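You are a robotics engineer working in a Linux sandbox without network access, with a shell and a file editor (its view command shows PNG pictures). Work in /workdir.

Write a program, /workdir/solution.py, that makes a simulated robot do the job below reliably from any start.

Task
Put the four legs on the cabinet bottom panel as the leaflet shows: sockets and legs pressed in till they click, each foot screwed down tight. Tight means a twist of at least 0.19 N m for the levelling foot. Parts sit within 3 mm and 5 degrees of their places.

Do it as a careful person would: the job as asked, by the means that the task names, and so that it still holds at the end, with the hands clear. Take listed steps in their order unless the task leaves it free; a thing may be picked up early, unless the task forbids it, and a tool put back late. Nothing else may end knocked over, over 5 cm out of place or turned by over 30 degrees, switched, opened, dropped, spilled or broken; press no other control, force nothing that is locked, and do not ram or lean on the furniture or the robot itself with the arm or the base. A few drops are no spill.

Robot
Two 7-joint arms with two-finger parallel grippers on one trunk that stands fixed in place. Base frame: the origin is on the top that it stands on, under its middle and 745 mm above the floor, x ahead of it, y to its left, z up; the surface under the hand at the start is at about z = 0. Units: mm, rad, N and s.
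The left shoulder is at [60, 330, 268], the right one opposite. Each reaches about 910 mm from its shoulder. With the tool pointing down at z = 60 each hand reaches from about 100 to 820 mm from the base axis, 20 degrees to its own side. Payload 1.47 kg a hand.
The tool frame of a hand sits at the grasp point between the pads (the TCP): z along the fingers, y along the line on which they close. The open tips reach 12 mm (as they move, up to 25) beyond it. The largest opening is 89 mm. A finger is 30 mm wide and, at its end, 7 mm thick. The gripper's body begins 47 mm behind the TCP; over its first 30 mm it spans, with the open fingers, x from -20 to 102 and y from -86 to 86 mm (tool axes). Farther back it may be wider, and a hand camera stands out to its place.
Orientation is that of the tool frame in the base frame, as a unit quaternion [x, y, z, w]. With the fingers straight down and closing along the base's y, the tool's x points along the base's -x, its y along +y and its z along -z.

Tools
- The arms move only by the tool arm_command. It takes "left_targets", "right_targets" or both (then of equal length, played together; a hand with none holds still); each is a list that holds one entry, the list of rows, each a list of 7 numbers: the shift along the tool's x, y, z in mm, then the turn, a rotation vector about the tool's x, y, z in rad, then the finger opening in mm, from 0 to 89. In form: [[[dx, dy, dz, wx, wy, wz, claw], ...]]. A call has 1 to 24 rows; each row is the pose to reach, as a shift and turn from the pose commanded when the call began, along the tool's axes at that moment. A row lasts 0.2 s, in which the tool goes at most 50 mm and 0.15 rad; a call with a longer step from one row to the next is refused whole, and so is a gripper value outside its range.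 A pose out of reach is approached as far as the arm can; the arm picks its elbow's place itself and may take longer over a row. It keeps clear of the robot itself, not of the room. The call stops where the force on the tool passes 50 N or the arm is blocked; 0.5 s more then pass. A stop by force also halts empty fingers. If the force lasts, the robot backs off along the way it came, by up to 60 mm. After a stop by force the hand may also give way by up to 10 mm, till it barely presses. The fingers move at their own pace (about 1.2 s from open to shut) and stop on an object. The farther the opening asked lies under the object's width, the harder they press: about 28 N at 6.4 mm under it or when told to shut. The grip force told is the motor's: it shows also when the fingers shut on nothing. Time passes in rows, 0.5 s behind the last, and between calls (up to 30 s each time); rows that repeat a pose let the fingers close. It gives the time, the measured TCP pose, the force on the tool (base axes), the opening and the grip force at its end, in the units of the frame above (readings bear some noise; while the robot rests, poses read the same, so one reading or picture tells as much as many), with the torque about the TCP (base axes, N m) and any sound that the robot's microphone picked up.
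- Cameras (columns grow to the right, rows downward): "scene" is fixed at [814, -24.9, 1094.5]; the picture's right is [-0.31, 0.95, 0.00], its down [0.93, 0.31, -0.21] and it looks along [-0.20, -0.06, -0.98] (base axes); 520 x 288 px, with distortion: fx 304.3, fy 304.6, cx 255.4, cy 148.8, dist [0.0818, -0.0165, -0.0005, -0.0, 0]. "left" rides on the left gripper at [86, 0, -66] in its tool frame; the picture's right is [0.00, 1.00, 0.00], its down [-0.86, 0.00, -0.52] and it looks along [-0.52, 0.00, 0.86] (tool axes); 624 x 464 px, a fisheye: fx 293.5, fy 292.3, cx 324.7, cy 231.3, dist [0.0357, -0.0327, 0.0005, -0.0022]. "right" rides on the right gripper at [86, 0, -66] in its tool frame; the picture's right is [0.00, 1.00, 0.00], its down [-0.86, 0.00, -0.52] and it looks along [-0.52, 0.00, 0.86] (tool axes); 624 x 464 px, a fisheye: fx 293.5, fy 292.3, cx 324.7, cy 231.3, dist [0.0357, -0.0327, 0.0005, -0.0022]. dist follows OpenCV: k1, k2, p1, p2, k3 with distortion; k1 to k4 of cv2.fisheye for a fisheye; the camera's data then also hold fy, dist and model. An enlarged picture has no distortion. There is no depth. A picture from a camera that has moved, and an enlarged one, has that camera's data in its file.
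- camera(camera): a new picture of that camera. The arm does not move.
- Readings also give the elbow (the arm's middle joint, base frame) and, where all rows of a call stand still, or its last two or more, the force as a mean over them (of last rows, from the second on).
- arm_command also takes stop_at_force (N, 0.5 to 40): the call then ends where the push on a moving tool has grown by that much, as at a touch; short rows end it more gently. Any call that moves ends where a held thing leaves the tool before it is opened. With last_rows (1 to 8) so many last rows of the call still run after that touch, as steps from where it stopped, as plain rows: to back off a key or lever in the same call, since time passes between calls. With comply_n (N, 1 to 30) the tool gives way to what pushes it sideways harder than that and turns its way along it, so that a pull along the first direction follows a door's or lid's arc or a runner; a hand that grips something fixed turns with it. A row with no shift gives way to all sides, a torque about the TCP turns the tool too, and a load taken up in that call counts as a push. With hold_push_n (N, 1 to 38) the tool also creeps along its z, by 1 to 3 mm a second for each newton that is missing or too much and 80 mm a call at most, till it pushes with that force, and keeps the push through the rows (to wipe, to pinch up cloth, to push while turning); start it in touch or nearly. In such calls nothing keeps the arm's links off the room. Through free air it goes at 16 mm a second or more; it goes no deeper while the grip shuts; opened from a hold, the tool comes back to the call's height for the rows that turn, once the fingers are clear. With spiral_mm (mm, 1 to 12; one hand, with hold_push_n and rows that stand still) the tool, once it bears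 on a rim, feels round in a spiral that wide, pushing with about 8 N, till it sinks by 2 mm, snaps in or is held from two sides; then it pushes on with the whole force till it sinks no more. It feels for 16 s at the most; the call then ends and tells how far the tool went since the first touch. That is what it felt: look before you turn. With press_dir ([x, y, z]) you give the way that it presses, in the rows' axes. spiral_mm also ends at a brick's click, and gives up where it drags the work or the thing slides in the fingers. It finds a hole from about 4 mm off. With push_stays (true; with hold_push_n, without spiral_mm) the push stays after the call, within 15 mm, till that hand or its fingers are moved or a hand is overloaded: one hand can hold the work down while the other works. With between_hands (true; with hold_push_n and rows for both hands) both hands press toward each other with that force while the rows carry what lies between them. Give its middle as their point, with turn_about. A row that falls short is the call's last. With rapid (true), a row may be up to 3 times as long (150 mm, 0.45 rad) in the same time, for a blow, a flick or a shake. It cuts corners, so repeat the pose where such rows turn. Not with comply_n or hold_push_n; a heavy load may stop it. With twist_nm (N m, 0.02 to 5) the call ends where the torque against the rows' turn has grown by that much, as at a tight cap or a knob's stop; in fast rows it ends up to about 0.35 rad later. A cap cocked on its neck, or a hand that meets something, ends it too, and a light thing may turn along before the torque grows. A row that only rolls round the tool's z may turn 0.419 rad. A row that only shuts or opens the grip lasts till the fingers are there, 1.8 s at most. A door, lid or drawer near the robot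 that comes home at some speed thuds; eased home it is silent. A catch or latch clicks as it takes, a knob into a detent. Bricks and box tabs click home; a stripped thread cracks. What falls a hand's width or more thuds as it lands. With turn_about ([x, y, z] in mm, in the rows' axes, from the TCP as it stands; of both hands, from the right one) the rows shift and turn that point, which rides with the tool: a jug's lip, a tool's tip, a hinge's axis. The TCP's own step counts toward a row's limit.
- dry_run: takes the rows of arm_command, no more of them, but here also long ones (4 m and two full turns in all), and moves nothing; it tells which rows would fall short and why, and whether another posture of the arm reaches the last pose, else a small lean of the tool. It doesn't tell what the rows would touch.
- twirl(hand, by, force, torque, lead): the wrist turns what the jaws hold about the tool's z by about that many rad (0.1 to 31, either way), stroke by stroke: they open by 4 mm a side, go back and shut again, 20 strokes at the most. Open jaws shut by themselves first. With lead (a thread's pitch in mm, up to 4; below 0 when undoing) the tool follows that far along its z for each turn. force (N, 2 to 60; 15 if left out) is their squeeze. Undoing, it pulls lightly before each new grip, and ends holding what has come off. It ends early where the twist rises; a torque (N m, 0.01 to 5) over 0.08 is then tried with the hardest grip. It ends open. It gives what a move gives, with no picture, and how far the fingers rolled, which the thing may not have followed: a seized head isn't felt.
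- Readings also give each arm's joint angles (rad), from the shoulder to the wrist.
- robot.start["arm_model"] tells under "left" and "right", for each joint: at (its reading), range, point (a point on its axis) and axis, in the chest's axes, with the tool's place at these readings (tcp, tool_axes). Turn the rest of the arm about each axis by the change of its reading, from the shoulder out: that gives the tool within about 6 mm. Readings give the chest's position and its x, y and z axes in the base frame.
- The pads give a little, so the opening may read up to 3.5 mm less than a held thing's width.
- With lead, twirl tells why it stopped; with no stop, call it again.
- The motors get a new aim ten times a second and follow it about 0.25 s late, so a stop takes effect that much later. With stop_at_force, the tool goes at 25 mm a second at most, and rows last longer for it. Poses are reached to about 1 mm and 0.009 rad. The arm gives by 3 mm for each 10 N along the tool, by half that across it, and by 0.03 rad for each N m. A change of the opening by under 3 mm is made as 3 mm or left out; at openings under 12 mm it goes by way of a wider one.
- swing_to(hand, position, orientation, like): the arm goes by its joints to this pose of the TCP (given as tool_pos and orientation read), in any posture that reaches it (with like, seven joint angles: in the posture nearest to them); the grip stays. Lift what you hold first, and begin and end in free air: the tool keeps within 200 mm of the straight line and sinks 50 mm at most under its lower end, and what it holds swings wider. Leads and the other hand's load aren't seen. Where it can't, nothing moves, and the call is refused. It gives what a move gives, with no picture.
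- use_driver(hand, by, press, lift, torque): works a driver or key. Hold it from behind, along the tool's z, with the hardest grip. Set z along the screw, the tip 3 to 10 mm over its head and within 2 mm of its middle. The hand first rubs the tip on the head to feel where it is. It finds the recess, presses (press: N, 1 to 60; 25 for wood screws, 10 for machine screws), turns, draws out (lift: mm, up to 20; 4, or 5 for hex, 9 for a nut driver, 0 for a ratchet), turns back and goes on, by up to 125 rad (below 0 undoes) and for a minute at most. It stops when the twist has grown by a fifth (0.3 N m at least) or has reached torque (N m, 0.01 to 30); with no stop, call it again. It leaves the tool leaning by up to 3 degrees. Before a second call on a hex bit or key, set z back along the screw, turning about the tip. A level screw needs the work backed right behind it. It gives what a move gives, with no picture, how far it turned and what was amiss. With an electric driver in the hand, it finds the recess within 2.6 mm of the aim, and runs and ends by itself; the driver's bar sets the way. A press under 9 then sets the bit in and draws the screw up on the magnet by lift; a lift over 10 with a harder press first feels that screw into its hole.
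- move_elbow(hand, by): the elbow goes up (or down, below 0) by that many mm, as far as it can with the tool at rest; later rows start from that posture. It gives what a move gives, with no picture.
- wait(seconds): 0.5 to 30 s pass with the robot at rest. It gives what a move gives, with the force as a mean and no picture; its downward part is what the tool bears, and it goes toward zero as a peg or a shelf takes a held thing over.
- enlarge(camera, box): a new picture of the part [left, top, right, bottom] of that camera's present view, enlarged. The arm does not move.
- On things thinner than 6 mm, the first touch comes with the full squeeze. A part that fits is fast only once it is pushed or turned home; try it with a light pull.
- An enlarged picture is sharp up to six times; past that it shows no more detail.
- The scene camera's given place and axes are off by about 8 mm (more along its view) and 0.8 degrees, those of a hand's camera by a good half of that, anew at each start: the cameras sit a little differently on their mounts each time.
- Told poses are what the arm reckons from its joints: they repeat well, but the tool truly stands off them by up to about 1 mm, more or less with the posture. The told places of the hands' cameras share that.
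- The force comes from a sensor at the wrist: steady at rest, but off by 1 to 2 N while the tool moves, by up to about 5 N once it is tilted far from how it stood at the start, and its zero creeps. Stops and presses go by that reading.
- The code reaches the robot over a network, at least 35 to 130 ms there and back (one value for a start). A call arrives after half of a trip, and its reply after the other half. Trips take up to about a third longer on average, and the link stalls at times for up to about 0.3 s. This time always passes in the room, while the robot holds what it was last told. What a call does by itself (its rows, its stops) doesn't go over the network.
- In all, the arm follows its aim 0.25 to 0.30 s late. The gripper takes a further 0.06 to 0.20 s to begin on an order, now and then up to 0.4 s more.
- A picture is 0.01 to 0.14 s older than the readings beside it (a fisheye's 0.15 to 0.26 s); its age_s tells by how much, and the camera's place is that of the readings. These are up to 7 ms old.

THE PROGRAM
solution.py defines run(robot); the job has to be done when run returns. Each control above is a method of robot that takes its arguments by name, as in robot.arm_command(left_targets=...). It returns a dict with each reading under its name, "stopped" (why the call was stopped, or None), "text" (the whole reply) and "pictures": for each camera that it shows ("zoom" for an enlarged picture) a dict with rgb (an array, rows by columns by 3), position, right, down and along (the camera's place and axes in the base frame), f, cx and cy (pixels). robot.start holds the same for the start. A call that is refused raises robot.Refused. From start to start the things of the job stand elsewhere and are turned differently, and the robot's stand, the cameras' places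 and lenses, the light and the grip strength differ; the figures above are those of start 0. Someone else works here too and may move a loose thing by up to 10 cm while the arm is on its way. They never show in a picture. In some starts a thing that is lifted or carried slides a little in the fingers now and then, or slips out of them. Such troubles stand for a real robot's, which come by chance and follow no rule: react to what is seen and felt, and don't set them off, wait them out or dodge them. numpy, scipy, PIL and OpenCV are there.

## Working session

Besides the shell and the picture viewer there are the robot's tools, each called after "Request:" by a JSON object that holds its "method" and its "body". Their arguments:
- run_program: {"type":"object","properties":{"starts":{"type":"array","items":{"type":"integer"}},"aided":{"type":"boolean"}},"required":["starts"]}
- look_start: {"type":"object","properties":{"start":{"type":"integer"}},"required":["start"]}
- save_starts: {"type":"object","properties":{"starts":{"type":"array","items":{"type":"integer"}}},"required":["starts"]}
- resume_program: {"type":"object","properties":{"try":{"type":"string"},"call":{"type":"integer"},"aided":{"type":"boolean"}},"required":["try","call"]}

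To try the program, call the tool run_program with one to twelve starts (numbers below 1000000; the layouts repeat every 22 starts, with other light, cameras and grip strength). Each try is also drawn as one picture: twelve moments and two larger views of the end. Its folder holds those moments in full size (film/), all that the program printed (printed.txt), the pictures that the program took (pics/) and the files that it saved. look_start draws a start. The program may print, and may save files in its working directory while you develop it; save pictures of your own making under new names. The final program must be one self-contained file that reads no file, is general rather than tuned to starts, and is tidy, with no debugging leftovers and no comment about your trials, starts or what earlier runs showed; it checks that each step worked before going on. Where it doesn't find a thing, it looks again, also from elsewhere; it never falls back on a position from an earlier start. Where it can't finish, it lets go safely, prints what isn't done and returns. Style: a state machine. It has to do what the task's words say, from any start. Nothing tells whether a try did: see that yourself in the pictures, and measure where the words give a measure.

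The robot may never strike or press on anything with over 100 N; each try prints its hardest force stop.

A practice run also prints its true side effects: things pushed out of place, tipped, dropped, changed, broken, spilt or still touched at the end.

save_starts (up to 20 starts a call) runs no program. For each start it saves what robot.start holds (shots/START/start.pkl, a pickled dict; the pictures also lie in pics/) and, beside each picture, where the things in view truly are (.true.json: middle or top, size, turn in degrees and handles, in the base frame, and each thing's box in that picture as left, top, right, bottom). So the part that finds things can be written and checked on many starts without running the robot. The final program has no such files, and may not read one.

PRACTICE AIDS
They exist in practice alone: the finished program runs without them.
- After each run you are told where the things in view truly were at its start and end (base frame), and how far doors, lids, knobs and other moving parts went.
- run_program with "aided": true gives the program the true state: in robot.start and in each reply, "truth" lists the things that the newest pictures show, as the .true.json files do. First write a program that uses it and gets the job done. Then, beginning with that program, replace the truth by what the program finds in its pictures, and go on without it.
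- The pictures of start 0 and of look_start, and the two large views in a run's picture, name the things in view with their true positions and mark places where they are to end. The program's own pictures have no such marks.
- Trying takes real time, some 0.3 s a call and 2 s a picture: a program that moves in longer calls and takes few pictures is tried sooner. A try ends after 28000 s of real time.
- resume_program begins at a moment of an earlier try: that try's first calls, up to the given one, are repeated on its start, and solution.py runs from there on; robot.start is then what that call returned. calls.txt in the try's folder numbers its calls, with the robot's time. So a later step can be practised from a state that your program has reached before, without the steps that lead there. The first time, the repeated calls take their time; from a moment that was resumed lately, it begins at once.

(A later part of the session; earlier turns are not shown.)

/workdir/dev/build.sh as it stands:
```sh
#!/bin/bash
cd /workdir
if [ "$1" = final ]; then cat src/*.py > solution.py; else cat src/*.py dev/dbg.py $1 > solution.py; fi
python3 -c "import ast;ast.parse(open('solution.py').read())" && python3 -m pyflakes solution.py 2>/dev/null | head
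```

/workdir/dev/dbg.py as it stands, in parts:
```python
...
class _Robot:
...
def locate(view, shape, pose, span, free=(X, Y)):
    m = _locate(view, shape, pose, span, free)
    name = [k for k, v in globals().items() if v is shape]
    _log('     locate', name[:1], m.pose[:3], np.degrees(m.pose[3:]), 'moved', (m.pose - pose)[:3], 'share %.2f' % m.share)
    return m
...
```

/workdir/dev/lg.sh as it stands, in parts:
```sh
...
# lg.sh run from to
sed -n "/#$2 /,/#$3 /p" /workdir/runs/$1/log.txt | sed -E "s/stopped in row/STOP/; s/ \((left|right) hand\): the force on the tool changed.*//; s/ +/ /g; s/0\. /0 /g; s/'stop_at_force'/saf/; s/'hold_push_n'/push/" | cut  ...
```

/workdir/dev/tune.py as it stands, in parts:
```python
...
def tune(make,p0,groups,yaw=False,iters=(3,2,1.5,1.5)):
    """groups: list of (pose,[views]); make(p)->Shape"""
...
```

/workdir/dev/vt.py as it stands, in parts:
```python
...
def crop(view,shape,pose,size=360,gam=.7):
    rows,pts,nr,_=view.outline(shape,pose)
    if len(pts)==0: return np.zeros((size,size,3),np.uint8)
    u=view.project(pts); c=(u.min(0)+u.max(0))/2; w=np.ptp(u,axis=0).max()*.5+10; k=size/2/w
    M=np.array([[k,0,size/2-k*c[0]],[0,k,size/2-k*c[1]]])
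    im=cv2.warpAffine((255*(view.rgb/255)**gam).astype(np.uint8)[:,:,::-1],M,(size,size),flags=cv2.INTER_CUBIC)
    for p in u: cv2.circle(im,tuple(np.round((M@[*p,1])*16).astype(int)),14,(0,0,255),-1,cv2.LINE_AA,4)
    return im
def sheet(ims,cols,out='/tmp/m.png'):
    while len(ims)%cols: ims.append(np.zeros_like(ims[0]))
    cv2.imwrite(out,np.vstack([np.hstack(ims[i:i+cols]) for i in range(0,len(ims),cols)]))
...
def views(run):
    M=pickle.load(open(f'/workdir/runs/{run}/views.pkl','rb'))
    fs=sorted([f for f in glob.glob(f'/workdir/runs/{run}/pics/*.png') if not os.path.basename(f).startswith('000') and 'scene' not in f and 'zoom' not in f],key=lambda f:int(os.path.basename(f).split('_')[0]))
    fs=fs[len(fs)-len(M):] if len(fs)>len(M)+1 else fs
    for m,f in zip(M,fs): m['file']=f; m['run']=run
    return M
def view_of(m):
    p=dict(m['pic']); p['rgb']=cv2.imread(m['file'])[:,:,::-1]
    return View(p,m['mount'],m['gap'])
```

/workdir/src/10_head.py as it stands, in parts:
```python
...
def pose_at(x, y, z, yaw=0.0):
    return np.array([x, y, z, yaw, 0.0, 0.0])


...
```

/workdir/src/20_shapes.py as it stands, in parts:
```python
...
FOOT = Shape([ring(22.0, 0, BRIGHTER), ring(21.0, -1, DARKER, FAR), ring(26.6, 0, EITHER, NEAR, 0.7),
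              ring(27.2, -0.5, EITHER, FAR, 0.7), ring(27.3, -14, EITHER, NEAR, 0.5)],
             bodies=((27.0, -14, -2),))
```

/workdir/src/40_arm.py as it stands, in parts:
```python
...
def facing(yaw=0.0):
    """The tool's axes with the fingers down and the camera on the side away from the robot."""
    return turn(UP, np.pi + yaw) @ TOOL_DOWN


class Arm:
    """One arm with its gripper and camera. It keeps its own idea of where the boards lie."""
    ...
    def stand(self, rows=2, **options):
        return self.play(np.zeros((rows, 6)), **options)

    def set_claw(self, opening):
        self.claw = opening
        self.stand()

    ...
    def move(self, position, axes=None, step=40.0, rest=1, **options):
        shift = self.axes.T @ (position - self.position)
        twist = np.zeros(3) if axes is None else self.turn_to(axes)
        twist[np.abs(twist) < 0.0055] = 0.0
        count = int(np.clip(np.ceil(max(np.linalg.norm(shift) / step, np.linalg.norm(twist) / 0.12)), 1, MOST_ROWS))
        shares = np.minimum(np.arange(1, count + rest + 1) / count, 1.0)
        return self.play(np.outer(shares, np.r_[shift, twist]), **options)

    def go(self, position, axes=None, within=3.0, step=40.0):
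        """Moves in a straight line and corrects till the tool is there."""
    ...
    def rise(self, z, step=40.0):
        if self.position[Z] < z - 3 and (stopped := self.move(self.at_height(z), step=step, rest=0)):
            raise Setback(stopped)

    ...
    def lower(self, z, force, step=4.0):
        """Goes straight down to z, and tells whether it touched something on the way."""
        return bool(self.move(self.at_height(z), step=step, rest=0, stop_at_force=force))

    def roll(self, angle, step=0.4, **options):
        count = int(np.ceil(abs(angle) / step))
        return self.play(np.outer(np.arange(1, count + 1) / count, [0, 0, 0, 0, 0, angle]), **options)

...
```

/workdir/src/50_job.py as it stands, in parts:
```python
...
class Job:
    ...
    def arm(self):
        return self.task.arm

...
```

```bash
cd /workdir && sed -n '/AIM the far left foot/,/FIND the near left/p' runs/033_start27/log.txt | sed -E "s/ +/ /g; s/0\. /0 /g; s/stopped in row/STOP/; s/ \((left|right) hand\): the force on the tool changed.*//" | cut -c1-220
```

```text
AIM the far left foot
 #254 307.7 l n4 [ 0.26 -0.55 -136.3 0 0 0 0 ] -> [458.9, 243.6, 213.7] tilt[-4 4] F[-0.3, -0.6, -0.6] T[0.07, -0.03, 0.01] g55.4 j7 0.16 
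 #255 309.5 l n6 [112.38 142.79 -2.32 0 0 -0.05 0 ] -> [564.9, 94.6, 216.3] tilt[-2 4] F[-0.1, -0.5, -0.3] T[0.07, -0.01, -0.01] g55.4 j7 0.47 
 #256 look 67 left [('leg socket', [565.0, 95.0, 27.0], 90.0, 0), ('cabinet leg', [565.0, 95.0, 79.0], 90.0, 0), ('levelling foot', [567.0, 95.0, 196.0], 90.0, 0)]
 locate ['LEG'] [563.43 95.3 131. ] [0.01 0 0 ] moved [-0.29 0.14 0 ] share 0.73
 #257 310.5 l n2 [-2.2 -0.54 35.91 0 0 0 0 ] -> [562.6, 95.2, 180.5] tilt[-2 4] F[-0.1, -0.3, -0.5] T[0.05, -0.01, 0.01] g55.4 j7 0.47 
 #258 look 68 left [('leg socket', [565.0, 95.0, 27.0], 90.0, 0), ('cabinet leg', [565.0, 95.0, 79.0], 90.0, 0), ('levelling foot', [564.0, 95.0, 160.0], 90.0, 0)]
SET_FOOT the far left foot
 #259 313.8 l n13 [ 0.04 0.07 18.35 0 0 0 0 ] {'stop_at_force': 2.5} -> [562.4, 95.4, 162.4] tilt[-2 4] F[0.3, -0.8, -0.5] T[0.07, -0.01, 0.02] g55.4 j7 0.47 
 #260 look 69 left [('leg socket', [565.0, 95.0, 27.0], 90.0, 0), ('cabinet leg', [565.0, 95.0, 79.0], 90.0, 0), ('levelling foot', [564.0, 95.0, 142.0], 90.0, 0)]
 #261 315.2 l n2 [ 0 0 0 0 0 0 75.3] -> [562.4, 95.4, 162.4] tilt[-2 4] F[-0.1, -0.5, -0.1] T[0.07, -0.01, 0.02] g75.2 j7 0.47 
 #262 316.1 l n1 [ -0.06 -0.12 -28.85 0 0 0 75.3 ] -> [562.8, 95.4, 191.7] tilt[0 4] F[-0.1, -0.4, 0.0] T[0.05, -0.01, 0.01] g75.2 j7 0.47 
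SCREW the far left foot
 #263 317.7 l n5 [ 0 0 0 0 0 -1.88 38. ] -> [562.8, 96.2, 191.2] tilt[-1 -2] F[0.1, -0.6, 0.2] T[0.08, 0.0, 0.01] g38.5 j7 2.30 
 #264 318.7 l n2 [-1.05 0.33 3.45 0 0 0 38. ] -> [562.9, 94.2, 188.1] tilt[-3 0] F[-0.2, -0.4, -0.1] T[0.06, -0.04, 0.01] g38.5 j7 2.29 
 #265 319.6 l n2 [ 0.89 0.84 0.35 0 0 -0.01 38. ] -> [563.4, 94.9, 187.1] tilt[-3 0] F[-0.1, -0.5, 0.0] T[0.06, -0.01, 0.01] g38.5 j7 2.30 
 #266 321.5 l n7 [-0 0.02 6.85 0 0 0 38. ] {'stop_at_force': 2} -> [563.5, 95.9, 183.3] tilt[0 0] F[0.0, -0.3, 0.6] T[0.05, 0.0, 0.01] g38.2 j7 2.30 STOP 7
 #267 324.9 l n12 [ 0 0 0 0 0 4.7 38. ] {'hold_push_n': 3.2} -> [563.3, 95.8, 181.6] tilt[0 0] F[-0.4, 0.0, 2.8] T[0.08, -0.01, 0.05] g38.5 j7 -2.24 
 #268 325.9 l n2 [ 0 0 -7. 0 0 0 38.] -> [563.0, 95.3, 187.2] tilt[-2 0] F[0.0, -0.4, 0.0] T[0.05, 0.0, 0.0] g38.5 j7 -2.24 
 #269 328.9 l n12 [ 0 0 0 0 0 -4.59 38. ] -> [563.6, 96.2, 187.7] tilt[-1 -2] F[0.0, -0.5, -0.1] T[0.07, -0.01, 0.0] g38.5 j7 2.19 
 #270 329.9 l n2 [-0.85 -0.35 1.6 0 0 0 38. ] -> [563.2, 95.3, 185.4] tilt[-1 -2] F[-0.1, -0.4, -0.2] T[0.06, -0.02, 0.02] g38.2 j7 2.19 
 #271 331.9 l n7 [ 0.01 0.01 6.8 0 0 0 38. ] {'stop_at_force': 2} -> [563.7, 95.1, 181.6] tilt[-1 -2] F[-0.5, -0.3, 0.7] T[0.08, -0.02, 0.01] g38.2 j7 2.19 STOP 7
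 #272 335.2 l n12 [ 0 0 0 0 0 4.7 38. ] {'hold_push_n': 3.2} -> [563.3, 95.1, 179.9] tilt[0 0] F[-0.5, -0.1, 3.0] T[0.02, -0.01, 0.04] g38.5 j7 -2.34 
 #273 336.2 l n2 [ 0 0 -7. 0 0 0 38.] -> [563.4, 95.2, 184.9] tilt[-2 0] F[0.1, -0.4, 0.0] T[0.06, 0.02, 0.0] g38.5 j7 -2.34 
 #274 339.2 l n12 [ 0 0 0 0 0 -4.69 38. ] -> [563.1, 95.3, 185.4] tilt[0 0] F[-0.4, -0.6, -0.1] T[0.08, -0.05, 0.01] g38.5 j7 2.19 
 #275 341.5 l n9 [ 0 0 8.5 0 0 0 38. ] {'stop_at_force': 2} -> [563.7, 94.8, 179.7] tilt[-3 0] F[-0.3, -0.4, 0.5] T[0.07, -0.03, 0.01] g38.2 j7 2.19 STOP 9
 #276 344.8 l n12 [ 0 0 0 0 0 4.7 38. ] {'hold_push_n': 3.2} -> [563.1, 94.4, 178.0] tilt[0 0] F[-1.6, 0.2, 5.0] T[0.11, 0.05, 0.05] g38.5 j7 -2.35 
 #277 345.8 l n2 [ 0 0 -7. 0 0 0 38.] -> [562.8, 95.0, 183.5] tilt[0 0] F[0.1, -0.4, -0.1] T[0.04, 0.02, 0.01] g38.5 j7 -2.35 
 #278 348.8 l n12 [ 0 0 0 0 0 -4.7 38. ] -> [563.3, 95.2, 183.8] tilt[-1 -2] F[0.0, -0.4, -0.1] T[0.07, 0.0, 0.0] g38.5 j7 2.19 
 #279 349.7 l n2 [ 0.07 0.15 1.3 0 0 0 38. ] -> [563.2, 94.9, 182.6] tilt[-1 -2] F[-0.1, -0.5, 0.0] T[0.08, -0.01, 0.01] g38.2 j7 2.18 
 #280 351.7 l n8 [ 0.01 0.01 7.6 0 0 0 38. ] {'stop_at_force': 2} -> [563.4, 95.0, 178.3] tilt[-1 -2] F[-0.3, -0.2, 0.6] T[0.09, 0.0, 0.01] g38.2 j7 2.18 STOP 7
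 #281 355.0 l n12 [ 0 0 0 0 0 4.7 38. ] {'hold_push_n': 3.2} -> [563.0, 94.7, 176.7] tilt[0 0] F[-0.3, -0.2, 3.2] T[0.11, 0.03, 0.05] g38.5 j7 -2.35 
 #282 356.0 l n2 [ 0 0 -7. 0 0 0 38.] -> [563.4, 94.8, 182.0] tilt[0 0] F[0.1, -0.6, 0.1] T[0.09, 0.01, 0.0] g38.5 j7 -2.35 
 #283 359.0 l n12 [ 0 0 0 0 0 -4.7 38. ] -> [563.8, 95.2, 182.3] tilt[-1 -4] F[-0.3, -0.7, -0.3] T[0.1, -0.04, 0.0] g38.5 j7 2.18 
 #284 361.3 l n9 [ 0.04 0.02 8.6 0 0 0 38. ] {'stop_at_force': 2} -> [563.9, 95.1, 176.6] tilt[-1 -2] F[-0.4, -0.4, 0.8] T[0.08, -0.02, 0.0] g38.2 j7 2.18 STOP 9
 #285 364.6 l n12 [ 0 0 0 0 0 4.7 38. ] {'hold_push_n': 3.2} -> [563.1, 94.5, 175.0] tilt[0 0] F[-1.6, -0.2, 3.3] T[0.07, 0.01, 0.04] g38.5 j7 -2.35 
 #286 365.6 l n2 [ 0 0 -7. 0 0 0 38.] -> [563.1, 95.4, 180.3] tilt[0 0] F[-0.1, -0.5, 0.0] T[0.07, -0.01, 0.01] g38.5 j7 -2.35 
 #287 368.7 l n12 [ 0 0 0 0 0 -4.7 38. ] -> [563.3, 94.9, 181.0] tilt[-3 -3] F[0.0, -0.6, 0.1] T[0.09, 0.0, 0.0] g38.5 j7 2.18 
 #288 369.6 l n2 [ 0.37 0.21 1.5 0 0 0 38. ] -> [563.7, 94.8, 179.7] tilt[-3 0] F[-0.2, -0.5, 0.0] T[0.06, -0.02, 0.0] g38.5 j7 2.18 
 #289 371.6 l n8 [-0 0.02 7.7 0 0 0 38. ] {'stop_at_force': 2} -> [563.5, 94.7, 175.1] tilt[-3 0] F[-0.6, -0.4, 0.6] T[0.09, -0.03, 0.02] g38.2 j7 2.18 STOP 7
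 #290 373.5 l n6 [ 0 0 0 0 0 2.27 38. ] {'hold_push_n': 3.2} -> [563.8, 94.7, 174.5] tilt[ 2 -1] F[-0.1, -1.4, 3.8] T[0.05, 0.02, 0.07] g38.5 j7 -0.02 
 #291 374.5 l n2 [ 0.01 -0 -7. 0 0 0 38. ] -> [562.8, 95.5, 179.4] tilt[-2 1] F[-0.1, -0.6, -0.1] T[0.08, -0.02, 0.01] g38.5 j7 -0.02 
TIGHTEN the far left foot
 #292 375.6 l n2 [ 0 0 0 0 0 -0.51 68. ] -> [563.4, 95.4, 180.5] tilt[-2 -2] F[-0.3, -0.6, 0.2] T[0.09, -0.03, 0.01] g68.4 j7 0.48 
 #293 377.8 l n8 [ 0.06 -0.06 31.25 0 0 0 68. ] {'stop_at_force': 3} -> [563.9, 95.1, 148.5] tilt[-4 -2] F[-0.2, -0.5, 0.1] T[0.08, -0.03, 0.01] g68.4 j7 0.48 
 #294 look 70 left [('leg socket', [565.0, 95.0, 27.0], 90.0, 0), ('cabinet leg', [565.0, 95.0, 79.0], 90.0, 0), ('levelling foot', [565.0, 95.0, 129.0], 110.0, 0)]
 locate ['FOOT'] [563.17 94.93 150.25] [0 0 0.] moved [-0.26 -0.37 0 ] share 0.82
 #295 379.4 l n2 [0 0 0 0 0 0 0.] -> [563.9, 95.1, 149.0] tilt[-4 -2] F[-0.2, -0.4, 0.4] T[0.07, -0.02, 0.02] g55.4 j7 0.48 
 #296 380.2 l n1 [0 0 0 0 0 0.05 0 ] -> [563.9, 95.2, 149.0] tilt[-4 -2] F[-0.2, -0.7, 0.1] T[0.08, 0.01, 0.18] g55.4 j7 0.44 
 #297 381.0 l n1 [0 0 0 0 0 0.05 0 ] -> [563.9, 95.2, 149.0] tilt[-4 -2] F[-0.4, -0.6, 0.1] T[0.06, -0.03, 0.22] g55.4 j7 0.39 
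 #298 381.8 l n1 [0 0 0 0 0 0.05 0 ] -> [563.9, 95.3, 149.0] tilt[-4 -2] F[-0.4, -0.4, 0.2] T[0.07, -0.04, 0.26] g55.4 j7 0.34 
 #299 382.5 l n1 [0 0 0 0 0 0.05 0 ] -> [563.9, 95.3, 148.9] tilt[-4 -2] F[-0.4, -0.3, 0.3] T[0.05, -0.04, 0.29] g55.4 j7 0.30 
 #300 383.3 l n1 [0 0 0 0 0 0.05 0 ] -> [563.9, 95.4, 148.9] tilt[-4 -2] F[-0.3, -0.5, 0.3] T[0.07, -0.02, 0.3] g55.4 j7 0.26 
 #301 384.1 l n1 [0 0 0 0 0 0.05 0 ] -> [563.9, 95.4, 148.9] tilt[-4 -1] F[-0.3, -0.4, 0.3] T[0.04, -0.01, 0.34] g55.4 j7 0.21 
 #302 385.4 l n2 [ 0 0 0 0 0 0 75.3] -> [563.9, 95.4, 148.8] tilt[-4 -1] F[-0.1, -0.6, 0.0] T[0.09, -0.01, 0.01] g75.2 j7 0.20 
VERIFY the far left foot
 #303 386.6 l n3 [ -0.22 0.16 -61.45 0 0 0 75.3 ] -> [563.4, 95.5, 209.9] tilt[-2 -2] F[0.0, -0.2, -0.5] T[0.04, -0.01, -0.01] g75.2 j7 0.18 
 #304 387.3 l n1 [ 0 0 0 0 0 -0.3 75.3] -> [563.3, 95.3, 209.9] tilt[-2 -2] F[-0.5, -0.5, 0.3] T[0.08, -0.07, 0.0] g75.2 j7 0.47 
 #305 388.3 l n2 [ 0.1 0.03 -15.35 0 0 0 75.3 ] -> [563.3, 95.1, 225.1] tilt[-2 -2] F[0.0, -0.4, 0.1] T[0.05, 0.0, 0.0] g75.2 j7 0.47 
 #306 look 71 left [('leg socket', [565.0, 95.0, 27.0], 90.0, 0), ('cabinet leg', [565.0, 95.0, 79.0], 90.0, 0), ('levelling foot', [565.0, 95.0, 129.0], 93.0, 0)]
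 locate ['FOOT'] [564.2 94.75 150.25] [0.01 0 0 ] moved [ 0.77 -0.55 0 ] share 0.98
PLAN the far left foot
FIND the near left foot
```

```bash
cd /workdir && for r in runs/03[23]_*; do echo == $r; cat $r/printed.txt | tr '\n' ';' | cut -c1-400; echo; done; for r in runs/03[23]_*; do grep -B4 -A2 "HEARD.*pop" $r/log.txt | sed -E "s/ +/ /g; s/0\. /0 /g" | cut -c1-200 | sed "s|^|${r:9} |"; done
```

```text
== runs/032_start22

== runs/032_start23

== runs/032_start24
  in press_socket # 74;At the far left socket: it didn't click;  in press_socket # 127;At the far right socket: it didn't click;  in press_socket # 158;At the near right socket: it didn't click;heard thud aim the near right socket # 165;  in press_socket # 177;At the near right socket: it didn't click;  in press_socket # 184;At the near right socket: it didn't click;Not done: the near right socket

== runs/032_start25
  in press_socket # 68;At the far left socket: it didn't click;  in press_socket # 146;At the near right socket: it didn't click;heard thud aim the near right socket # 155;  in aim # 156;At the near right socket: a board isn't to be seen;  in aim # 166;At the near right socket: a board isn't to be seen;  in aim # 176;At the near right socket: a board isn't to be seen;Not done: the near right socke

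== runs/033_start26
  in press_socket # 71;At the far left socket: it didn't click;  in recover # 72;At the far left socket: stopped in row 1 (left hand): the force on the tool passed its limit at 50 N (the readings are from after the stop); the commanded pose is now the measured one;heard pop aim the far left socket # 75;calls 520 looks 108;

== runs/033_start27
heard pop tighten the near left foot # 367;  in tighten # 383;At the near left foot: it isn't tight;Not done: the near left foot, the far right foot, the near right foot;calls 389 looks 84;

== runs/033_start28
heard pop tighten the far left foot # 302;  in tighten # 316;At the far left foot: it isn't tight;Not done: the far left foot, the near left foot, the far right foot, the near right foot;calls 322 looks 73;

== runs/033_start29
  in press_socket # 75;At the far left socket: it didn't click;  in set_foot # 466;At the near right foot: its stud doesn't go in;heard pop tighten the near right foot # 509;  in tighten # 525;At the near right foot: it isn't tight;Not done: the near right foot;calls 531 looks 102;

== runs/033_start30
  in set_foot # 379;At the far right foot: its stud doesn't go in;heard pop tighten the near right foot # 488;  in tighten # 504;At the near right foot: it isn't tight;Not done: the near right foot;calls 510 looks 102;

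== runs/033_start31
heard thud aim the far left socket # 63;  in aim # 63;At the far left socket: stopped in row 5 (left hand): the held thing left the tool; the commanded pose is now the measured one;Not done: the far left socket, the near left socket, the far right socket, the near right socket, the far left leg, the near left leg, the far right leg, the near right leg, the far left foot, the near left foot, the fa

start26  #73 89.9 l n5 [ 0.17 -0 -83.1 0 0 0 0 ] -> [565.2, 92.5, 130.0] tilt[-2 -6] F[-0.9, -2.8, -9.1] T[-0.15, 0.02, 0.15] g42.9 j7 0.44 
start26 AIM the far left socket
start26  #74 look 20 left [('leg socket', [564.0, 93.0, 109.0], 90.0, 0)]
start26  locate ['HOLE_PAIR'] [572.32 94.44 18. ] [-0.21 0 0 ] moved [7.35 0.13 0 ] share 0.02
start26  #75 91.9 l n5 [ -0.34 1.02 -170 0 0 0 0 ] -> [565.7, 92.3, 299.9] tilt[2 0] F[0.3, 0.3, 0.5] T[-0.05, 0.04, -0.01] g42.9 j7 0.44 HEARD pop
start26  #76 93.5 l n5 [-80.27 108.2 -0.26 0 0 0 0 ] -> [485.0, -15.7, 299.2] tilt[2 0] F[0.0, 0.4, 0.1] T[-0.06, 0.01, 0.0] g42.9 j7 0.70 
start26  #77 look 21 left [('leg socket', [484.0, -15.0, 279.0], 90.0, 0), ('cabinet bottom panel', [488.0, -60.0, 9.0], 90.0, 0)]
start27  locate ['FOOT'] [403.11 94.5 150.25] [0 0 0.] moved [-0.5 -0.57 0 ] share 0.79
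start27  #365 477.3 l n2 [-0.68 0.61 -0 0 0 0 68. ] -> [403.0, 94.2, 148.4] tilt[-4 8] F[0.0, -0.3, 0.3] T[0.05, 0.0, 0.0] g68.4 j7 0.58 
start27  #366 look 81 left [('leg socket', [405.0, 94.0, 27.0], 90.0, 0), ('cabinet leg', [405.0, 95.0, 79.0], 90.0, 0), ('levelling foot', [405.0, 95.0, 129.0], 112.0, 0)]
start27  locate ['FOOT'] [402.98 94.33 150.25] [0 0 0.] moved [-0.64 -0.74 0 ] share 0.71
start27  #367 479.0 l n2 [0 0 0 0 0 0 0.] -> [402.8, 94.4, 148.7] tilt[0 6] F[-0.2, -0.5, 0.4] T[0.04, 0.01, 0.01] g55.4 j7 0.58 HEARD pop
start27  #368 479.8 l n1 [0 0 0 0 0 0.05 0 ] -> [402.9, 94.4, 148.7] tilt[0 6] F[0.0, -0.5, 0.3] T[0.02, 0.0, 0.0] g55.4 j7 0.53 
start27  #369 480.5 l n1 [0 0 0 0 0 0.05 0 ] -> [402.9, 94.3, 148.7] tilt[-2 4] F[-0.2, -0.3, 0.4] T[0.01, 0.0, 0.01] g55.4 j7 0.48 
start28  #299 look 70 left [('leg socket', [562.0, 88.0, 27.0], 90.0, 0), ('cabinet leg', [562.0, 89.0, 79.0], 90.0, 0), ('levelling foot', [562.0, 89.0, 129.0], 113.0, 0)]
start28  locate ['FOOT'] [560.65 88.43 150.25] [0 0 0.] moved [-0.22 -0.77 0 ] share 0.83
start28  #300 404.2 l n2 [0 0 0 0 0 0 0.] -> [561.2, 89.4, 150.0] tilt[2 2] F[1.8, 2.8, 0.4] T[-0.03, 0.09, -0.02] g55.7 j7 0.50 
start28  #301 405.1 l n1 [0 0 0 0 0 0.05 0 ] -> [561.3, 89.4, 150.0] tilt[2 2] F[-0.3, 2.2, 0.7] T[0.09, 0.07, 0.15] g55.7 j7 0.46 
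start28  #302 405.9 l n1 [0 0 0 0 0 0.05 0 ] -> [561.1, 88.2, 149.8] tilt[2 6] F[0.9, 0.9, 0.0] T[0.12, 0.1, -0.01] g55.7 j7 0.42 HEARD pop
start28  #303 406.7 l n1 [0 0 0 0 0 0.05 0 ] -> [561.5, 88.7, 149.7] tilt[-4 2] F[1.7, 0.2, 0.1] T[0.08, 0.04, 0.0] g55.7 j7 0.36 
start28  #304 407.5 l n1 [0 0 0 0 0 0.05 0 ] -> [561.5, 88.6, 149.7] tilt[-2 4] F[1.2, 0.0, 0.2] T[0.04, 0.11, 0.0] g55.7 j7 0.32 
start29  #506 729.7 r n3 [ 0 0 0 0 0 0.92 68. ] -> [404.5, -245.7, 180.7] tilt[2 0] F[0.0, -0.3, 0.2] T[0.04, 0.01, 0.01] g68.3 j7 0.22 
start29  #507 731.9 r n8 [-0.06 0 31.45 0 0 0 68. ] {'stop_at_force': 3} -> [404.3, -245.6, 149.3] tilt[2 0] F[0.0, -0.3, 0.3] T[0.05, 0.01, 0.0] g68.3 j7 0.21 
start29  #508 look 99 right [('leg socket', [405.0, -244.0, 27.0], 90.0, 0), ('cabinet leg', [405.0, -244.0, 79.0], 90.0, 0), ('levelling foot', [405.0, -244.0, 129.0], 115.0, 0)]
start29  locate ['FOOT'] [ 405.17 -245.46 150.25] [0 0 0.] moved [ 0.26 -0.15 0 ] share 0.78
start29  #509 733.6 r n2 [0 0 0 0 0 0 0.] -> [404.2, -245.2, 149.6] tilt[2 2] F[-0.3, -0.3, 0.2] T[0.07, -0.03, 0.0] g55.6 j7 0.21 HEARD pop
start29  #510 734.5 r n1 [0 0 0 0 0 0.05 0 ] -> [404.3, -245.1, 149.6] tilt[2 2] F[0.6, -0.2, 0.3] T[0.03, 0.04, 0.01] g55.6 j7 0.26 
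start29  #511 735.3 r n1 [0 0 0 0 0 0.05 0 ] -> [404.3, -245.2, 149.6] tilt[4 2] F[0.3, -0.6, 1.0] T[0.1, 0.0, 0.01] g55.6 j7 0.31 
start30  #485 690.0 r n1 [ 0 0 0 0 0 -0.11 68. ] -> [402.4, -350.5, 180.4] tilt[-2 0] F[-0.2, -0.1, 0.2] T[-0.02, -0.03, -0.01] g68.4 j7 -0.04 
start30  #486 692.3 r n8 [ 0.06 -0 31.15 0 0 0 68. ] {'stop_at_force': 3} -> [402.2, -350.6, 148.2] tilt[-4 0] F[-0.5, -0.6, 0.2] T[0.05, -0.06, 0.0] g68.4 j7 -0.04 
start30  #487 look 99 right [('leg socket', [404.0, -351.0, 27.0], 90.0, 0), ('cabinet leg', [404.0, -351.0, 79.0], 90.0, 0), ('levelling foot', [404.0, -351.0, 129.0], 108.0, 0)]
start30  locate ['FOOT'] [ 402.35 -350.7 150.25] [0 0 0.] moved [ 0.09 -0.13 0 ] share 0.80
start30  #488 694.0 r n2 [0 0 0 0 0 0 0.] -> [402.1, -350.8, 148.4] tilt[-2 -2] F[-0.5, -0.6, 0.2] T[0.04, -0.05, 0.0] g55.6 j7 -0.04 HEARD pop
start30  #489 694.9 r n1 [0 0 0 0 0 0.05 0 ] -> [402.1, -350.9, 148.4] tilt[-2 -2] F[-0.1, -0.5, 0.4] T[0.03, -0.02, -0.01] g55.6 j7 0.01 
start30  #490 695.7 r n1 [0 0 0 0 0 0.05 0 ] -> [402.1, -350.8, 148.4] tilt[-2 -2] F[-0.2, -0.5, 0.8] T[0.04, -0.02, -0.01] g55.6 j7 0.06 
```

```bash
cd /workdir && cat > /tmp/x.py <<'EOF'
def run(robot):
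    robot=_Robot(robot); arm=Arm(robot,'left'); arm.claw=68
    for c in (63.5,60,57,54):
        arm.set_claw(c); arm.stand(3)
    for i in range(6):
        arm.roll(0.05)
    arm.set_claw(60); arm.set_claw(68)
    for i in range(3):
        for c in (60,57,54):
            arm.set_claw(c)
        arm.set_claw(68)
        arm.move(arm.position+[0,0.6,0])
EOF
dev/build.sh /tmp/x.py
```

```text
(no output)
```

Request:
{"method": "resume_program", "body": {"try": "033_start27", "call": 366}}

```text
start 27: the program ran to its end; ended at 510 s after 31 calls; force stops 0; side effects: none; picture: runs/035_start27/film.png
truly, at the start (base frame, mm): leg socket middle [580.0, -471.0, 31.0], turned 90.0 degrees; cabinet leg middle [390.0, -471.0, 59.0], turned 90.0 degrees; levelling foot middle [485.0, -471.0, 27.0], turned 90.0 degrees; leg socket middle [580.0, -379.0, 31.0], turned 90.0 degrees; cabinet leg middle [390.0, -379.0, 59.0], turned 90.0 degrees; levelling foot middle [485.0, -379.0, 27.0], turned 90.0 degrees; leg socket middle [556.0, 238.0, 31.0], turned 87.0 degrees; cabinet leg middle [366.0, 248.0, 59.0], turned 87.0 degrees; levelling foot middle [461.0, 243.0, 27.0], turned 87.0 degrees; leg socket middle [560.0, 330.0, 31.0], turned 87.0 degrees; cabinet leg middle [371.0, 340.0, 59.0], turned 87.0 degrees; levelling foot middle [465.0, 335.0, 27.0], turned 87.0 degrees; leg holder middle [485.0, -425.0, 11.0], turned 90.0 degrees; leg holder middle [463.0, 289.0, 11.0], turned 87.0 degrees; cabinet bottom panel middle [485.0, -75.0, 9.0], turned 90.0 degrees; cabinet base leaflet middle [189.0, -37.0, 133.0], turned 91.0 degrees
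truly, at the end (base frame, mm): leg socket middle [405.0, -245.0, 27.0], turned 90.0 degrees; cabinet leg middle [405.0, -245.0, 79.0], turned 90.0 degrees; levelling foot middle [485.0, -471.0, 27.0], turned 90.0 degrees; leg socket middle [565.0, -245.0, 27.0], turned 90.0 degrees; cabinet leg middle [565.0, -245.0, 79.0], turned 90.0 degrees; levelling foot middle [485.0, -379.0, 27.0], turned 90.0 degrees; leg socket middle [565.0, 95.0, 27.0], turned 90.0 degrees; cabinet leg middle [565.0, 95.0, 79.0], turned 90.0 degrees; levelling foot middle [565.0, 95.0, 129.0], turned 93.0 degrees; leg socket middle [405.0, 94.0, 27.0], turned 90.0 degrees; cabinet leg middle [405.0, 94.0, 79.0], turned 90.0 degrees; levelling foot middle [405.0, 94.0, 129.0], turned 96.0 degrees; cabinet bottom panel middle [485.0, -75.0, 9.0], turned 90.0 degrees; leg holder middle [463.0, 289.0, 11.0], turned 87.0 degrees; cabinet base leaflet middle [189.0, -37.0, 133.0], turned 91.0 degrees; leg holder middle [485.0, -425.0, 11.0], turned 90.0 degrees
truly, parts that move: vice handle turns from 0 (shut) to 4900 (open) degrees: 0 at the start, 0 to 0 on the way, 0 at the end
heard pop   # 19
```

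```bash
cd /workdir && cat runs/035_start27/log.txt | sed -E "s/ +/ /g; s/0\. /0 /g" | cut -c1-250
```

```text
 #1 478.6 l n2 [ 0 0 0 0 0 0 63.5] -> [403.4, 94.2, 148.5] tilt[0 6] F[-0.2, -0.5, 0.4] T[0.08, -0.02, -0.01] g63.4 j7 0.58 
 #2 479.8 l n3 [ 0 0 0 0 0 0 63.5] -> [403.4, 94.3, 148.5] tilt[0 6] F[0.0, -0.5, 0.3] T[0.07, 0.0, -0.01] g63.4 j7 0.58 
 #3 480.7 l n2 [ 0 0 0 0 0 0 60.] -> [403.4, 94.2, 148.5] tilt[0 6] F[-0.2, -0.5, 0.3] T[0.08, -0.03, 0.0] g60.5 j7 0.58 
 #4 481.9 l n3 [ 0 0 0 0 0 0 60.] -> [403.4, 94.2, 148.5] tilt[0 6] F[-0.2, -0.4, 0.3] T[0.05, -0.02, -0.01] g60.5 j7 0.58 
 #5 482.9 l n2 [ 0 0 0 0 0 0 57.] -> [403.4, 94.3, 148.5] tilt[0 6] F[0.0, -0.4, 0.3] T[0.07, 0.0, 0.0] g57.2 j7 0.58 
 #6 484.0 l n3 [ 0 0 0 0 0 0 57.] -> [403.4, 94.3, 148.5] tilt[0 6] F[-0.1, -0.4, 0.4] T[0.06, -0.01, -0.01] g57.2 j7 0.58 
 #7 485.0 l n2 [ 0 0 0 0 0 0 54.] -> [403.4, 94.9, 148.8] tilt[0 8] F[1.3, 1.8, 0.8] T[0.09, -0.02, -0.02] g55.4 j7 0.58 
 #8 486.2 l n3 [ 0 0 0 0 0 0 54.] -> [403.3, 94.9, 148.8] tilt[0 8] F[1.4, 1.7, 0.4] T[0.08, -0.03, -0.03] g55.4 j7 0.58 
 #9 486.9 l n1 [ 0 0 0 0 0 0.05 54. ] -> [402.9, 94.8, 148.8] tilt[0 8] F[1.4, 1.4, 0.2] T[0.07, -0.02, 0.13] g55.4 j7 0.54 
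 #10 487.7 l n1 [ 0 0 0 0 0 0.05 54. ] -> [402.9, 94.9, 148.8] tilt[0 6] F[1.7, 1.5, 0.2] T[0.07, 0.01, 0.18] g55.4 j7 0.49 
 #11 488.5 l n1 [ 0 0 0 0 0 0.05 54. ] -> [402.9, 95.0, 148.8] tilt[1 8] F[1.4, 1.6, 0.3] T[0.04, -0.03, 0.21] g55.4 j7 0.45 
 #12 489.2 l n1 [ 0 0 0 0 0 0.05 54. ] -> [402.9, 95.0, 148.7] tilt[1 8] F[1.5, 1.5, 0.2] T[0.07, 0.0, 0.25] g55.4 j7 0.40 
 #13 490.0 l n1 [ 0 0 0 0 0 0.05 54. ] -> [403.0, 95.1, 148.7] tilt[1 6] F[1.5, 1.5, 0.4] T[0.08, -0.01, 0.28] g55.4 j7 0.34 
 #14 490.8 l n1 [ 0 0 0 0 0 0.05 54. ] -> [403.0, 95.2, 148.7] tilt[3 8] F[1.5, 1.6, 0.3] T[0.09, -0.01, 0.32] g55.4 j7 0.30 
 #15 491.9 l n2 [ 0 0 0 0 0 0 60.] -> [402.6, 94.5, 148.7] tilt[1 8] F[-0.2, -0.6, 0.3] T[0.07, -0.03, 0.0] g60.1 j7 0.28 
 #16 493.1 l n2 [ 0 0 0 0 0 0 68.] -> [402.6, 94.5, 148.7] tilt[1 8] F[-0.2, -0.5, 0.4] T[0.08, -0.04, -0.01] g68.0 j7 0.28 
 #17 494.3 l n2 [ 0 0 0 0 0 0 60.] -> [402.6, 94.5, 148.7] tilt[1 8] F[-0.3, -0.5, 0.3] T[0.08, -0.04, -0.01] g60.1 j7 0.28 
 #18 495.2 l n2 [ 0 0 0 0 0 0 57.] -> [402.7, 94.6, 148.7] tilt[1 8] F[-0.2, -0.1, 0.4] T[0.08, -0.04, 0.0] g57.2 j7 0.28 
 #19 496.2 l n2 [ 0 0 0 0 0 0 54.] -> [402.9, 94.2, 148.8] tilt[ 4 12] F[0.0, 0.7, 0.6] T[0.14, -0.04, -0.01] g55.4 j7 0.29 HEARD pop
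 #20 497.6 l n2 [ 0 0 0 0 0 0 68.] -> [403.0, 94.3, 148.8] tilt[-1 4] F[-0.1, -0.3, 0.5] T[0.04, -0.01, -0.01] g67.7 j7 0.28 HEARD snap
 #21 498.6 l n2 [-0.18 -0.57 0 0 0 0 68. ] -> [403.0, 94.3, 148.8] tilt[-1 4] F[-0.1, -0.4, 0.5] T[0.05, -0.01, -0.01] g67.7 j7 0.28 
 #22 499.7 l n2 [ 0 0 0 0 0 0 60.] -> [403.0, 94.9, 148.7] tilt[-1 4] F[0.1, -0.3, 0.5] T[0.04, 0.02, -0.01] g59.8 j7 0.28 
 #23 500.7 l n2 [ 0 0 0 0 0 0 57.] -> [403.0, 94.9, 148.7] tilt[-1 4] F[0.0, -0.4, 0.5] T[0.05, 0.0, 0.0] g56.5 j7 0.28 
 #24 501.6 l n2 [ 0 0 0 0 0 0 54.] -> [402.9, 94.7, 149.0] tilt[-1 4] F[-0.2, -0.5, 0.9] T[0.04, 0.0, 0.0] g55.4 j7 0.28 
 #25 503.0 l n2 [ 0 0 0 0 0 0 68.] -> [402.9, 94.7, 148.9] tilt[-1 4] F[0.1, -0.4, 0.4] T[0.05, 0.01, -0.01] g67.7 j7 0.28 
 #26 504.0 l n2 [-0.18 -0.57 0 0 0 0 68. ] -> [402.9, 96.1, 148.8] tilt[-1 4] F[-0.1, -0.5, 0.5] T[0.06, -0.01, 0.0] g67.7 j7 0.27 
 #27 505.1 l n2 [ 0 0 0 0 0 0 60.] -> [402.9, 96.1, 148.8] tilt[-1 4] F[0.1, -0.5, 0.5] T[0.08, 0.01, -0.01] g59.8 j7 0.27 
 #28 506.1 l n2 [ 0 0 0 0 0 0 57.] -> [402.6, 95.5, 148.8] tilt[-2 2] F[-0.7, -2.6, 0.9] T[0.04, 0.02, -0.01] g56.9 j7 0.27 
 #29 507.1 l n2 [ 0 0 0 0 0 0 54.] -> [402.4, 94.5, 149.6] tilt[1 4] F[-2.8, -2.2, 3.3] T[-0.09, 0.1, 0.02] g55.4 j7 0.27 
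 #30 508.9 l n2 [ 0 0 0 0 0 0 68.] -> [402.4, 94.6, 149.6] tilt[2 2] F[0.0, -0.5, 0.5] T[0.07, 0.0, 0.0] g67.7 j7 0.27 
 #31 509.9 l n2 [-0.18 -0.57 0 0 0 0 68. ] -> [402.4, 96.2, 148.6] tilt[2 2] F[0.0, -0.6, 0.5] T[0.07, 0.0, 0.0] g67.7 j7 0.27 
```

```bash
cd /workdir && cat > /tmp/x.py <<'EOF'
def run(robot):
    robot=_Robot(robot); arm=Arm(robot,'left'); arm.claw=68
    arm.rise(182); arm.set_claw(38); arm.go([403.2,94.9,179],facing(),within=0.7)
    arm.lower(171,2,step=1)
    for f in (4,8,12):
        arm.stand(4,hold_push_n=f,comply_n=1)
    for i in range(6):
        arm.roll(0.08,hold_push_n=12,comply_n=1)
    arm.roll(0.4,step=0.1,hold_push_n=12,comply_n=1)
    arm.stand(4,hold_push_n=1,comply_n=1)
    arm.rise(182,step=4)
    arm.go([403.2,94.9,179],within=0.7)
    arm.lower(171,2,step=1)
    arm.stand(6,hold_push_n=15,comply_n=1)
    arm.roll(0.6,step=0.1,hold_push_n=15,comply_n=1)
    arm.stand(4,hold_push_n=1,comply_n=1)
    arm.rise(182,step=4)
EOF
dev/build.sh /tmp/x.py
```

```text
(no output)
```

Request:
{"method": "resume_program", "body": {"try": "033_start27", "call": 366}}

```text
start 27: the program ran to its end; ended at 507 s after 22 calls; force stops 0; side effects: none; picture: runs/036_start27/film.png
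truly, at the start (base frame, mm): leg socket middle [580.0, -471.0, 31.0], turned 90.0 degrees; cabinet leg middle [390.0, -471.0, 59.0], turned 90.0 degrees; levelling foot middle [485.0, -471.0, 27.0], turned 90.0 degrees; leg socket middle [580.0, -379.0, 31.0], turned 90.0 degrees; cabinet leg middle [390.0, -379.0, 59.0], turned 90.0 degrees; levelling foot middle [485.0, -379.0, 27.0], turned 90.0 degrees; leg socket middle [556.0, 238.0, 31.0], turned 87.0 degrees; cabinet leg middle [366.0, 248.0, 59.0], turned 87.0 degrees; levelling foot middle [461.0, 243.0, 27.0], turned 87.0 degrees; leg socket middle [560.0, 330.0, 31.0], turned 87.0 degrees; cabinet leg middle [371.0, 340.0, 59.0], turned 87.0 degrees; levelling foot middle [465.0, 335.0, 27.0], turned 87.0 degrees; leg holder middle [485.0, -425.0, 11.0], turned 90.0 degrees; leg holder middle [463.0, 289.0, 11.0], turned 87.0 degrees; cabinet bottom panel middle [485.0, -75.0, 9.0], turned 90.0 degrees; cabinet base leaflet middle [189.0, -37.0, 133.0], turned 91.0 degrees
truly, at the end (base frame, mm): leg socket middle [405.0, -245.0, 27.0], turned 90.0 degrees; cabinet leg middle [405.0, -245.0, 79.0], turned 90.0 degrees; levelling foot middle [485.0, -471.0, 27.0], turned 90.0 degrees; leg socket middle [565.0, -245.0, 27.0], turned 90.0 degrees; cabinet leg middle [565.0, -245.0, 79.0], turned 90.0 degrees; levelling foot middle [485.0, -379.0, 27.0], turned 90.0 degrees; leg socket middle [565.0, 95.0, 27.0], turned 90.0 degrees; cabinet leg middle [565.0, 95.0, 79.0], turned 90.0 degrees; levelling foot middle [565.0, 95.0, 129.0], turned 93.0 degrees; leg socket middle [405.0, 94.0, 27.0], turned 90.0 degrees; cabinet leg middle [405.0, 95.0, 79.0], turned 56.0 degrees; levelling foot middle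 [405.0, 95.0, 129.0], turned 63.0 degrees; cabinet bottom panel middle [485.0, -75.0, 9.0], turned 90.0 degrees; cabinet base leaflet middle [189.0, -37.0, 133.0], turned 91.0 degrees; leg holder middle [463.0, 289.0, 11.0], turned 87.0 degrees; leg holder middle [485.0, -425.0, 11.0], turned 90.0 degrees
heard pop   # 19
```

```bash
cd /workdir && cat runs/036_start27/log.txt | sed -E "s/ +/ /g; s/0\. /0 /g" | cut -c1-250
```

```text
 #1 478.3 l n1 [ -0.14 -0.27 -33.7 0 0 0 68. ] -> [402.7, 94.7, 182.5] tilt[0 6] F[0.2, -0.5, 0.8] T[0.07, 0.02, 0.0] g68.4 j7 0.56 
 #2 479.9 l n2 [ 0 0 0 0 0 0 38.] -> [402.8, 94.6, 182.1] tilt[0 6] F[-0.1, -0.4, 0.4] T[0.06, -0.01, 0.0] g38.5 j7 0.56 
 #3 480.9 l n2 [ 0.4 -0.28 3.1 -0.01 0 0 38. ] -> [402.8, 94.5, 178.9] tilt[0 6] F[-0.1, -0.4, 0.5] T[0.06, 0.0, 0.0] g38.5 j7 0.56 
 #4 482.9 l n8 [ 0 0.05 7.9 0 0 0 38. ] {'stop_at_force': 2} -> [402.6, 94.3, 174.5] tilt[0 6] F[-0.1, -0.3, 1.0] T[0.06, -0.02, 0.0] g38.5 j7 0.56 stopped in row 7 (left hand): the force on the tool changed by as much as was asked; the commanded pos
 #5 484.3 l n4 [ 0 0 0 0 0 0 38.] {'hold_push_n': 4, 'comply_n': 1} -> [402.8, 94.0, 174.4] tilt[0 4] F[-1.6, 0.3, 4.6] T[0.04, 0.03, -0.02] g38.5 j7 0.56 
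 #6 485.6 l n4 [ 0 0 0 0 0 0 38.] {'hold_push_n': 8, 'comply_n': 1} -> [402.7, 94.0, 174.3] tilt[2 4] F[-1.6, 0.0, 7.7] T[0.07, 0.06, -0.01] g38.5 j7 0.56 
 #7 487.0 l n4 [ 0 0 0 0 0 0 38.] {'hold_push_n': 12, 'comply_n': 1} -> [402.9, 94.2, 174.3] tilt[-2 0] F[-2.4, -0.1, 12.7] T[0.11, 0.06, 0.01] g38.9 j7 0.56 
 #8 487.8 l n1 [ 0 0 0 0 0 0.08 38. ] {'hold_push_n': 12, 'comply_n': 1} -> [402.6, 94.1, 174.3] tilt[2 2] F[0.2, -0.5, 11.4] T[0.07, -0.01, 0.12] g38.9 j7 0.49 
 #9 488.5 l n1 [ 0 0 0 0 0 0.08 38. ] {'hold_push_n': 12, 'comply_n': 1} -> [402.6, 94.3, 174.2] tilt[2 2] F[0.4, -0.5, 11.3] T[0.09, -0.01, 0.18] g38.9 j7 0.41 
 #10 489.4 l n1 [ 0 0 0 0 0 0.08 38. ] {'hold_push_n': 12, 'comply_n': 1} -> [402.6, 94.3, 174.2] tilt[0 4] F[-1.0, 0.4, 12.2] T[0.1, 0.05, 0.22] g38.9 j7 0.34 
 #11 490.8 l n1 [ 0 0 0 0 0 0.08 38. ] {'hold_push_n': 12, 'comply_n': 1} -> [403.1, 94.4, 173.5] tilt[2 2] F[1.8, -1.6, 8.6] T[0.01, -0.01, -0.01] g38.5 j7 0.25 
 #12 492.1 l n1 [ 0 0 0 0 0 0.08 38. ] {'hold_push_n': 12, 'comply_n': 1} -> [403.1, 94.2, 174.6] tilt[-1 -4] F[-0.6, -0.1, 11.7] T[0.05, -0.01, 0.18] g33.5 j7 0.16 
 #13 493.4 l n1 [ 0 0 0 0 0 0.08 38. ] {'hold_push_n': 12, 'comply_n': 1} -> [403.4, 93.9, 174.3] tilt[-1 -4] F[-1.3, 0.0, 14.8] T[0.06, 0.12, 0.01] g34.6 j7 0.08 
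 #14 495.3 l n4 [ 0 0 0 0 0 0.4 38. ] {'hold_push_n': 12, 'comply_n': 1} -> [402.9, 93.9, 173.3] tilt[-5 -6] F[0.5, -1.8, 9.3] T[0.02, -0.01, -0.02] g40.7 j7 -0.32 
 #15 496.7 l n4 [ 0 0 0 0 0 0 38.] {'hold_push_n': 1, 'comply_n': 1} -> [401.6, 95.3, 174.6] tilt[-9 4] F[1.4, 0.5, 2.9] T[0.08, -0.12, 0.02] g38.2 j7 -0.31 
 #16 497.6 l n2 [-0.07 0.03 -7.4 0 0 0 38. ] -> [400.8, 95.5, 180.8] tilt[-12 3] F[-0.3, -0.4, 0.2] T[0.06, -0.04, -0.01] g37.4 j7 -0.32 
 #17 498.6 l n2 [ 2.01 -1.48 1.77 0 0 0 38. ] -> [403.9, 94.5, 179.5] tilt[-12 3] F[-0.1, -0.4, 0.3] T[0.07, -0.01, 0.0] g37.4 j7 -0.32 
 #18 500.8 l n9 [ 0.09 -0.06 8.5 0 0 0 38. ] {'stop_at_force': 2} -> [403.8, 94.8, 174.8] tilt[-12 3] F[-0.4, -0.6, 1.1] T[0.09, -0.05, 0.0] g37.4 j7 -0.32 stopped in row 8 (left hand): the force on the tool changed by as much as was asked; the comma
 #19 502.5 l n6 [ 0 0 0 0 0 0 38.] {'hold_push_n': 15, 'comply_n': 1} -> [404.3, 94.2, 173.9] tilt[-5 4] F[-1.5, 1.1, 15.8] T[0.06, 0.02, 0.0] g38.5 j7 -0.31 HEARD pop
 #20 504.3 l n6 [ 0 0 0 0 0 0.6 38. ] {'hold_push_n': 15, 'comply_n': 1} -> [404.6, 95.2, 173.8] tilt[-6 0] F[-0.7, 0.5, 15.4] T[0.14, -0.05, 0.09] g38.5 j7 -0.91 
 #21 505.6 l n4 [ 0 0 0 0 0 0 38.] {'hold_push_n': 1, 'comply_n': 1} -> [402.7, 96.3, 175.1] tilt[-9 2] F[1.1, -1.2, 3.0] T[0.04, -0.08, -0.01] g37.4 j7 -0.91 
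 #22 506.6 l n2 [-0.02 0.06 -6.9 0 0 0 38. ] -> [401.3, 96.1, 180.0] tilt[-14 5] F[-0.2, -0.5, 0.3] T[0.06, -0.03, -0.01] g37.4 j7 -0.91 HEARD snap
```

```bash
cd /workdir && cat > /tmp/a.py <<'EOF'
exec(open('/workdir/dev/tune.py').read())
ims=[]
for run in ('033_start26','033_start27','033_start29','033_start30'):
    M=views(run)
    s=[m for m in M if m['state']=='set_foot'][:1]+[m for m in M if m['state']=='tighten'][:1]+[m for m in M if m['state']=='find' and 'foot' in m['task']][:1]
    for m in s:
        v=view_of(m)
        if m['state']=='set_foot': pose=pose_at(*(m['position']+m['axes']@m['hold'][0]))
        elif m['state']=='tighten': pose=pose_at(*m['seat'][:2],150.25)
        else: pose=pose_at(*m['position'][:2],48.5)
        r=locate(v,FOOT,pose,3); print(run,m['state'],r.share)
        ims.append(crop(v,FOOT,r.pose,size=420))
sheet(ims,3)
EOF
python3 /tmp/a.py
```

```text
033_start26 set_foot 0.7654530059271802
033_start26 tighten 0.8712955122777307
033_start26 find 0.8873121869782971
033_start27 set_foot 0.6059829059829059
033_start27 tighten 0.8228379513014272
033_start27 find 0.9345088161209066
033_start29 set_foot 0.7493649449618965
033_start29 tighten 0.802709568162574
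033_start29 find 0.8821070234113711
033_start30 set_foot 0.7759795570698467
033_start30 tighten 0.8738357324301438
033_start30 find 0.9397993311036787
```

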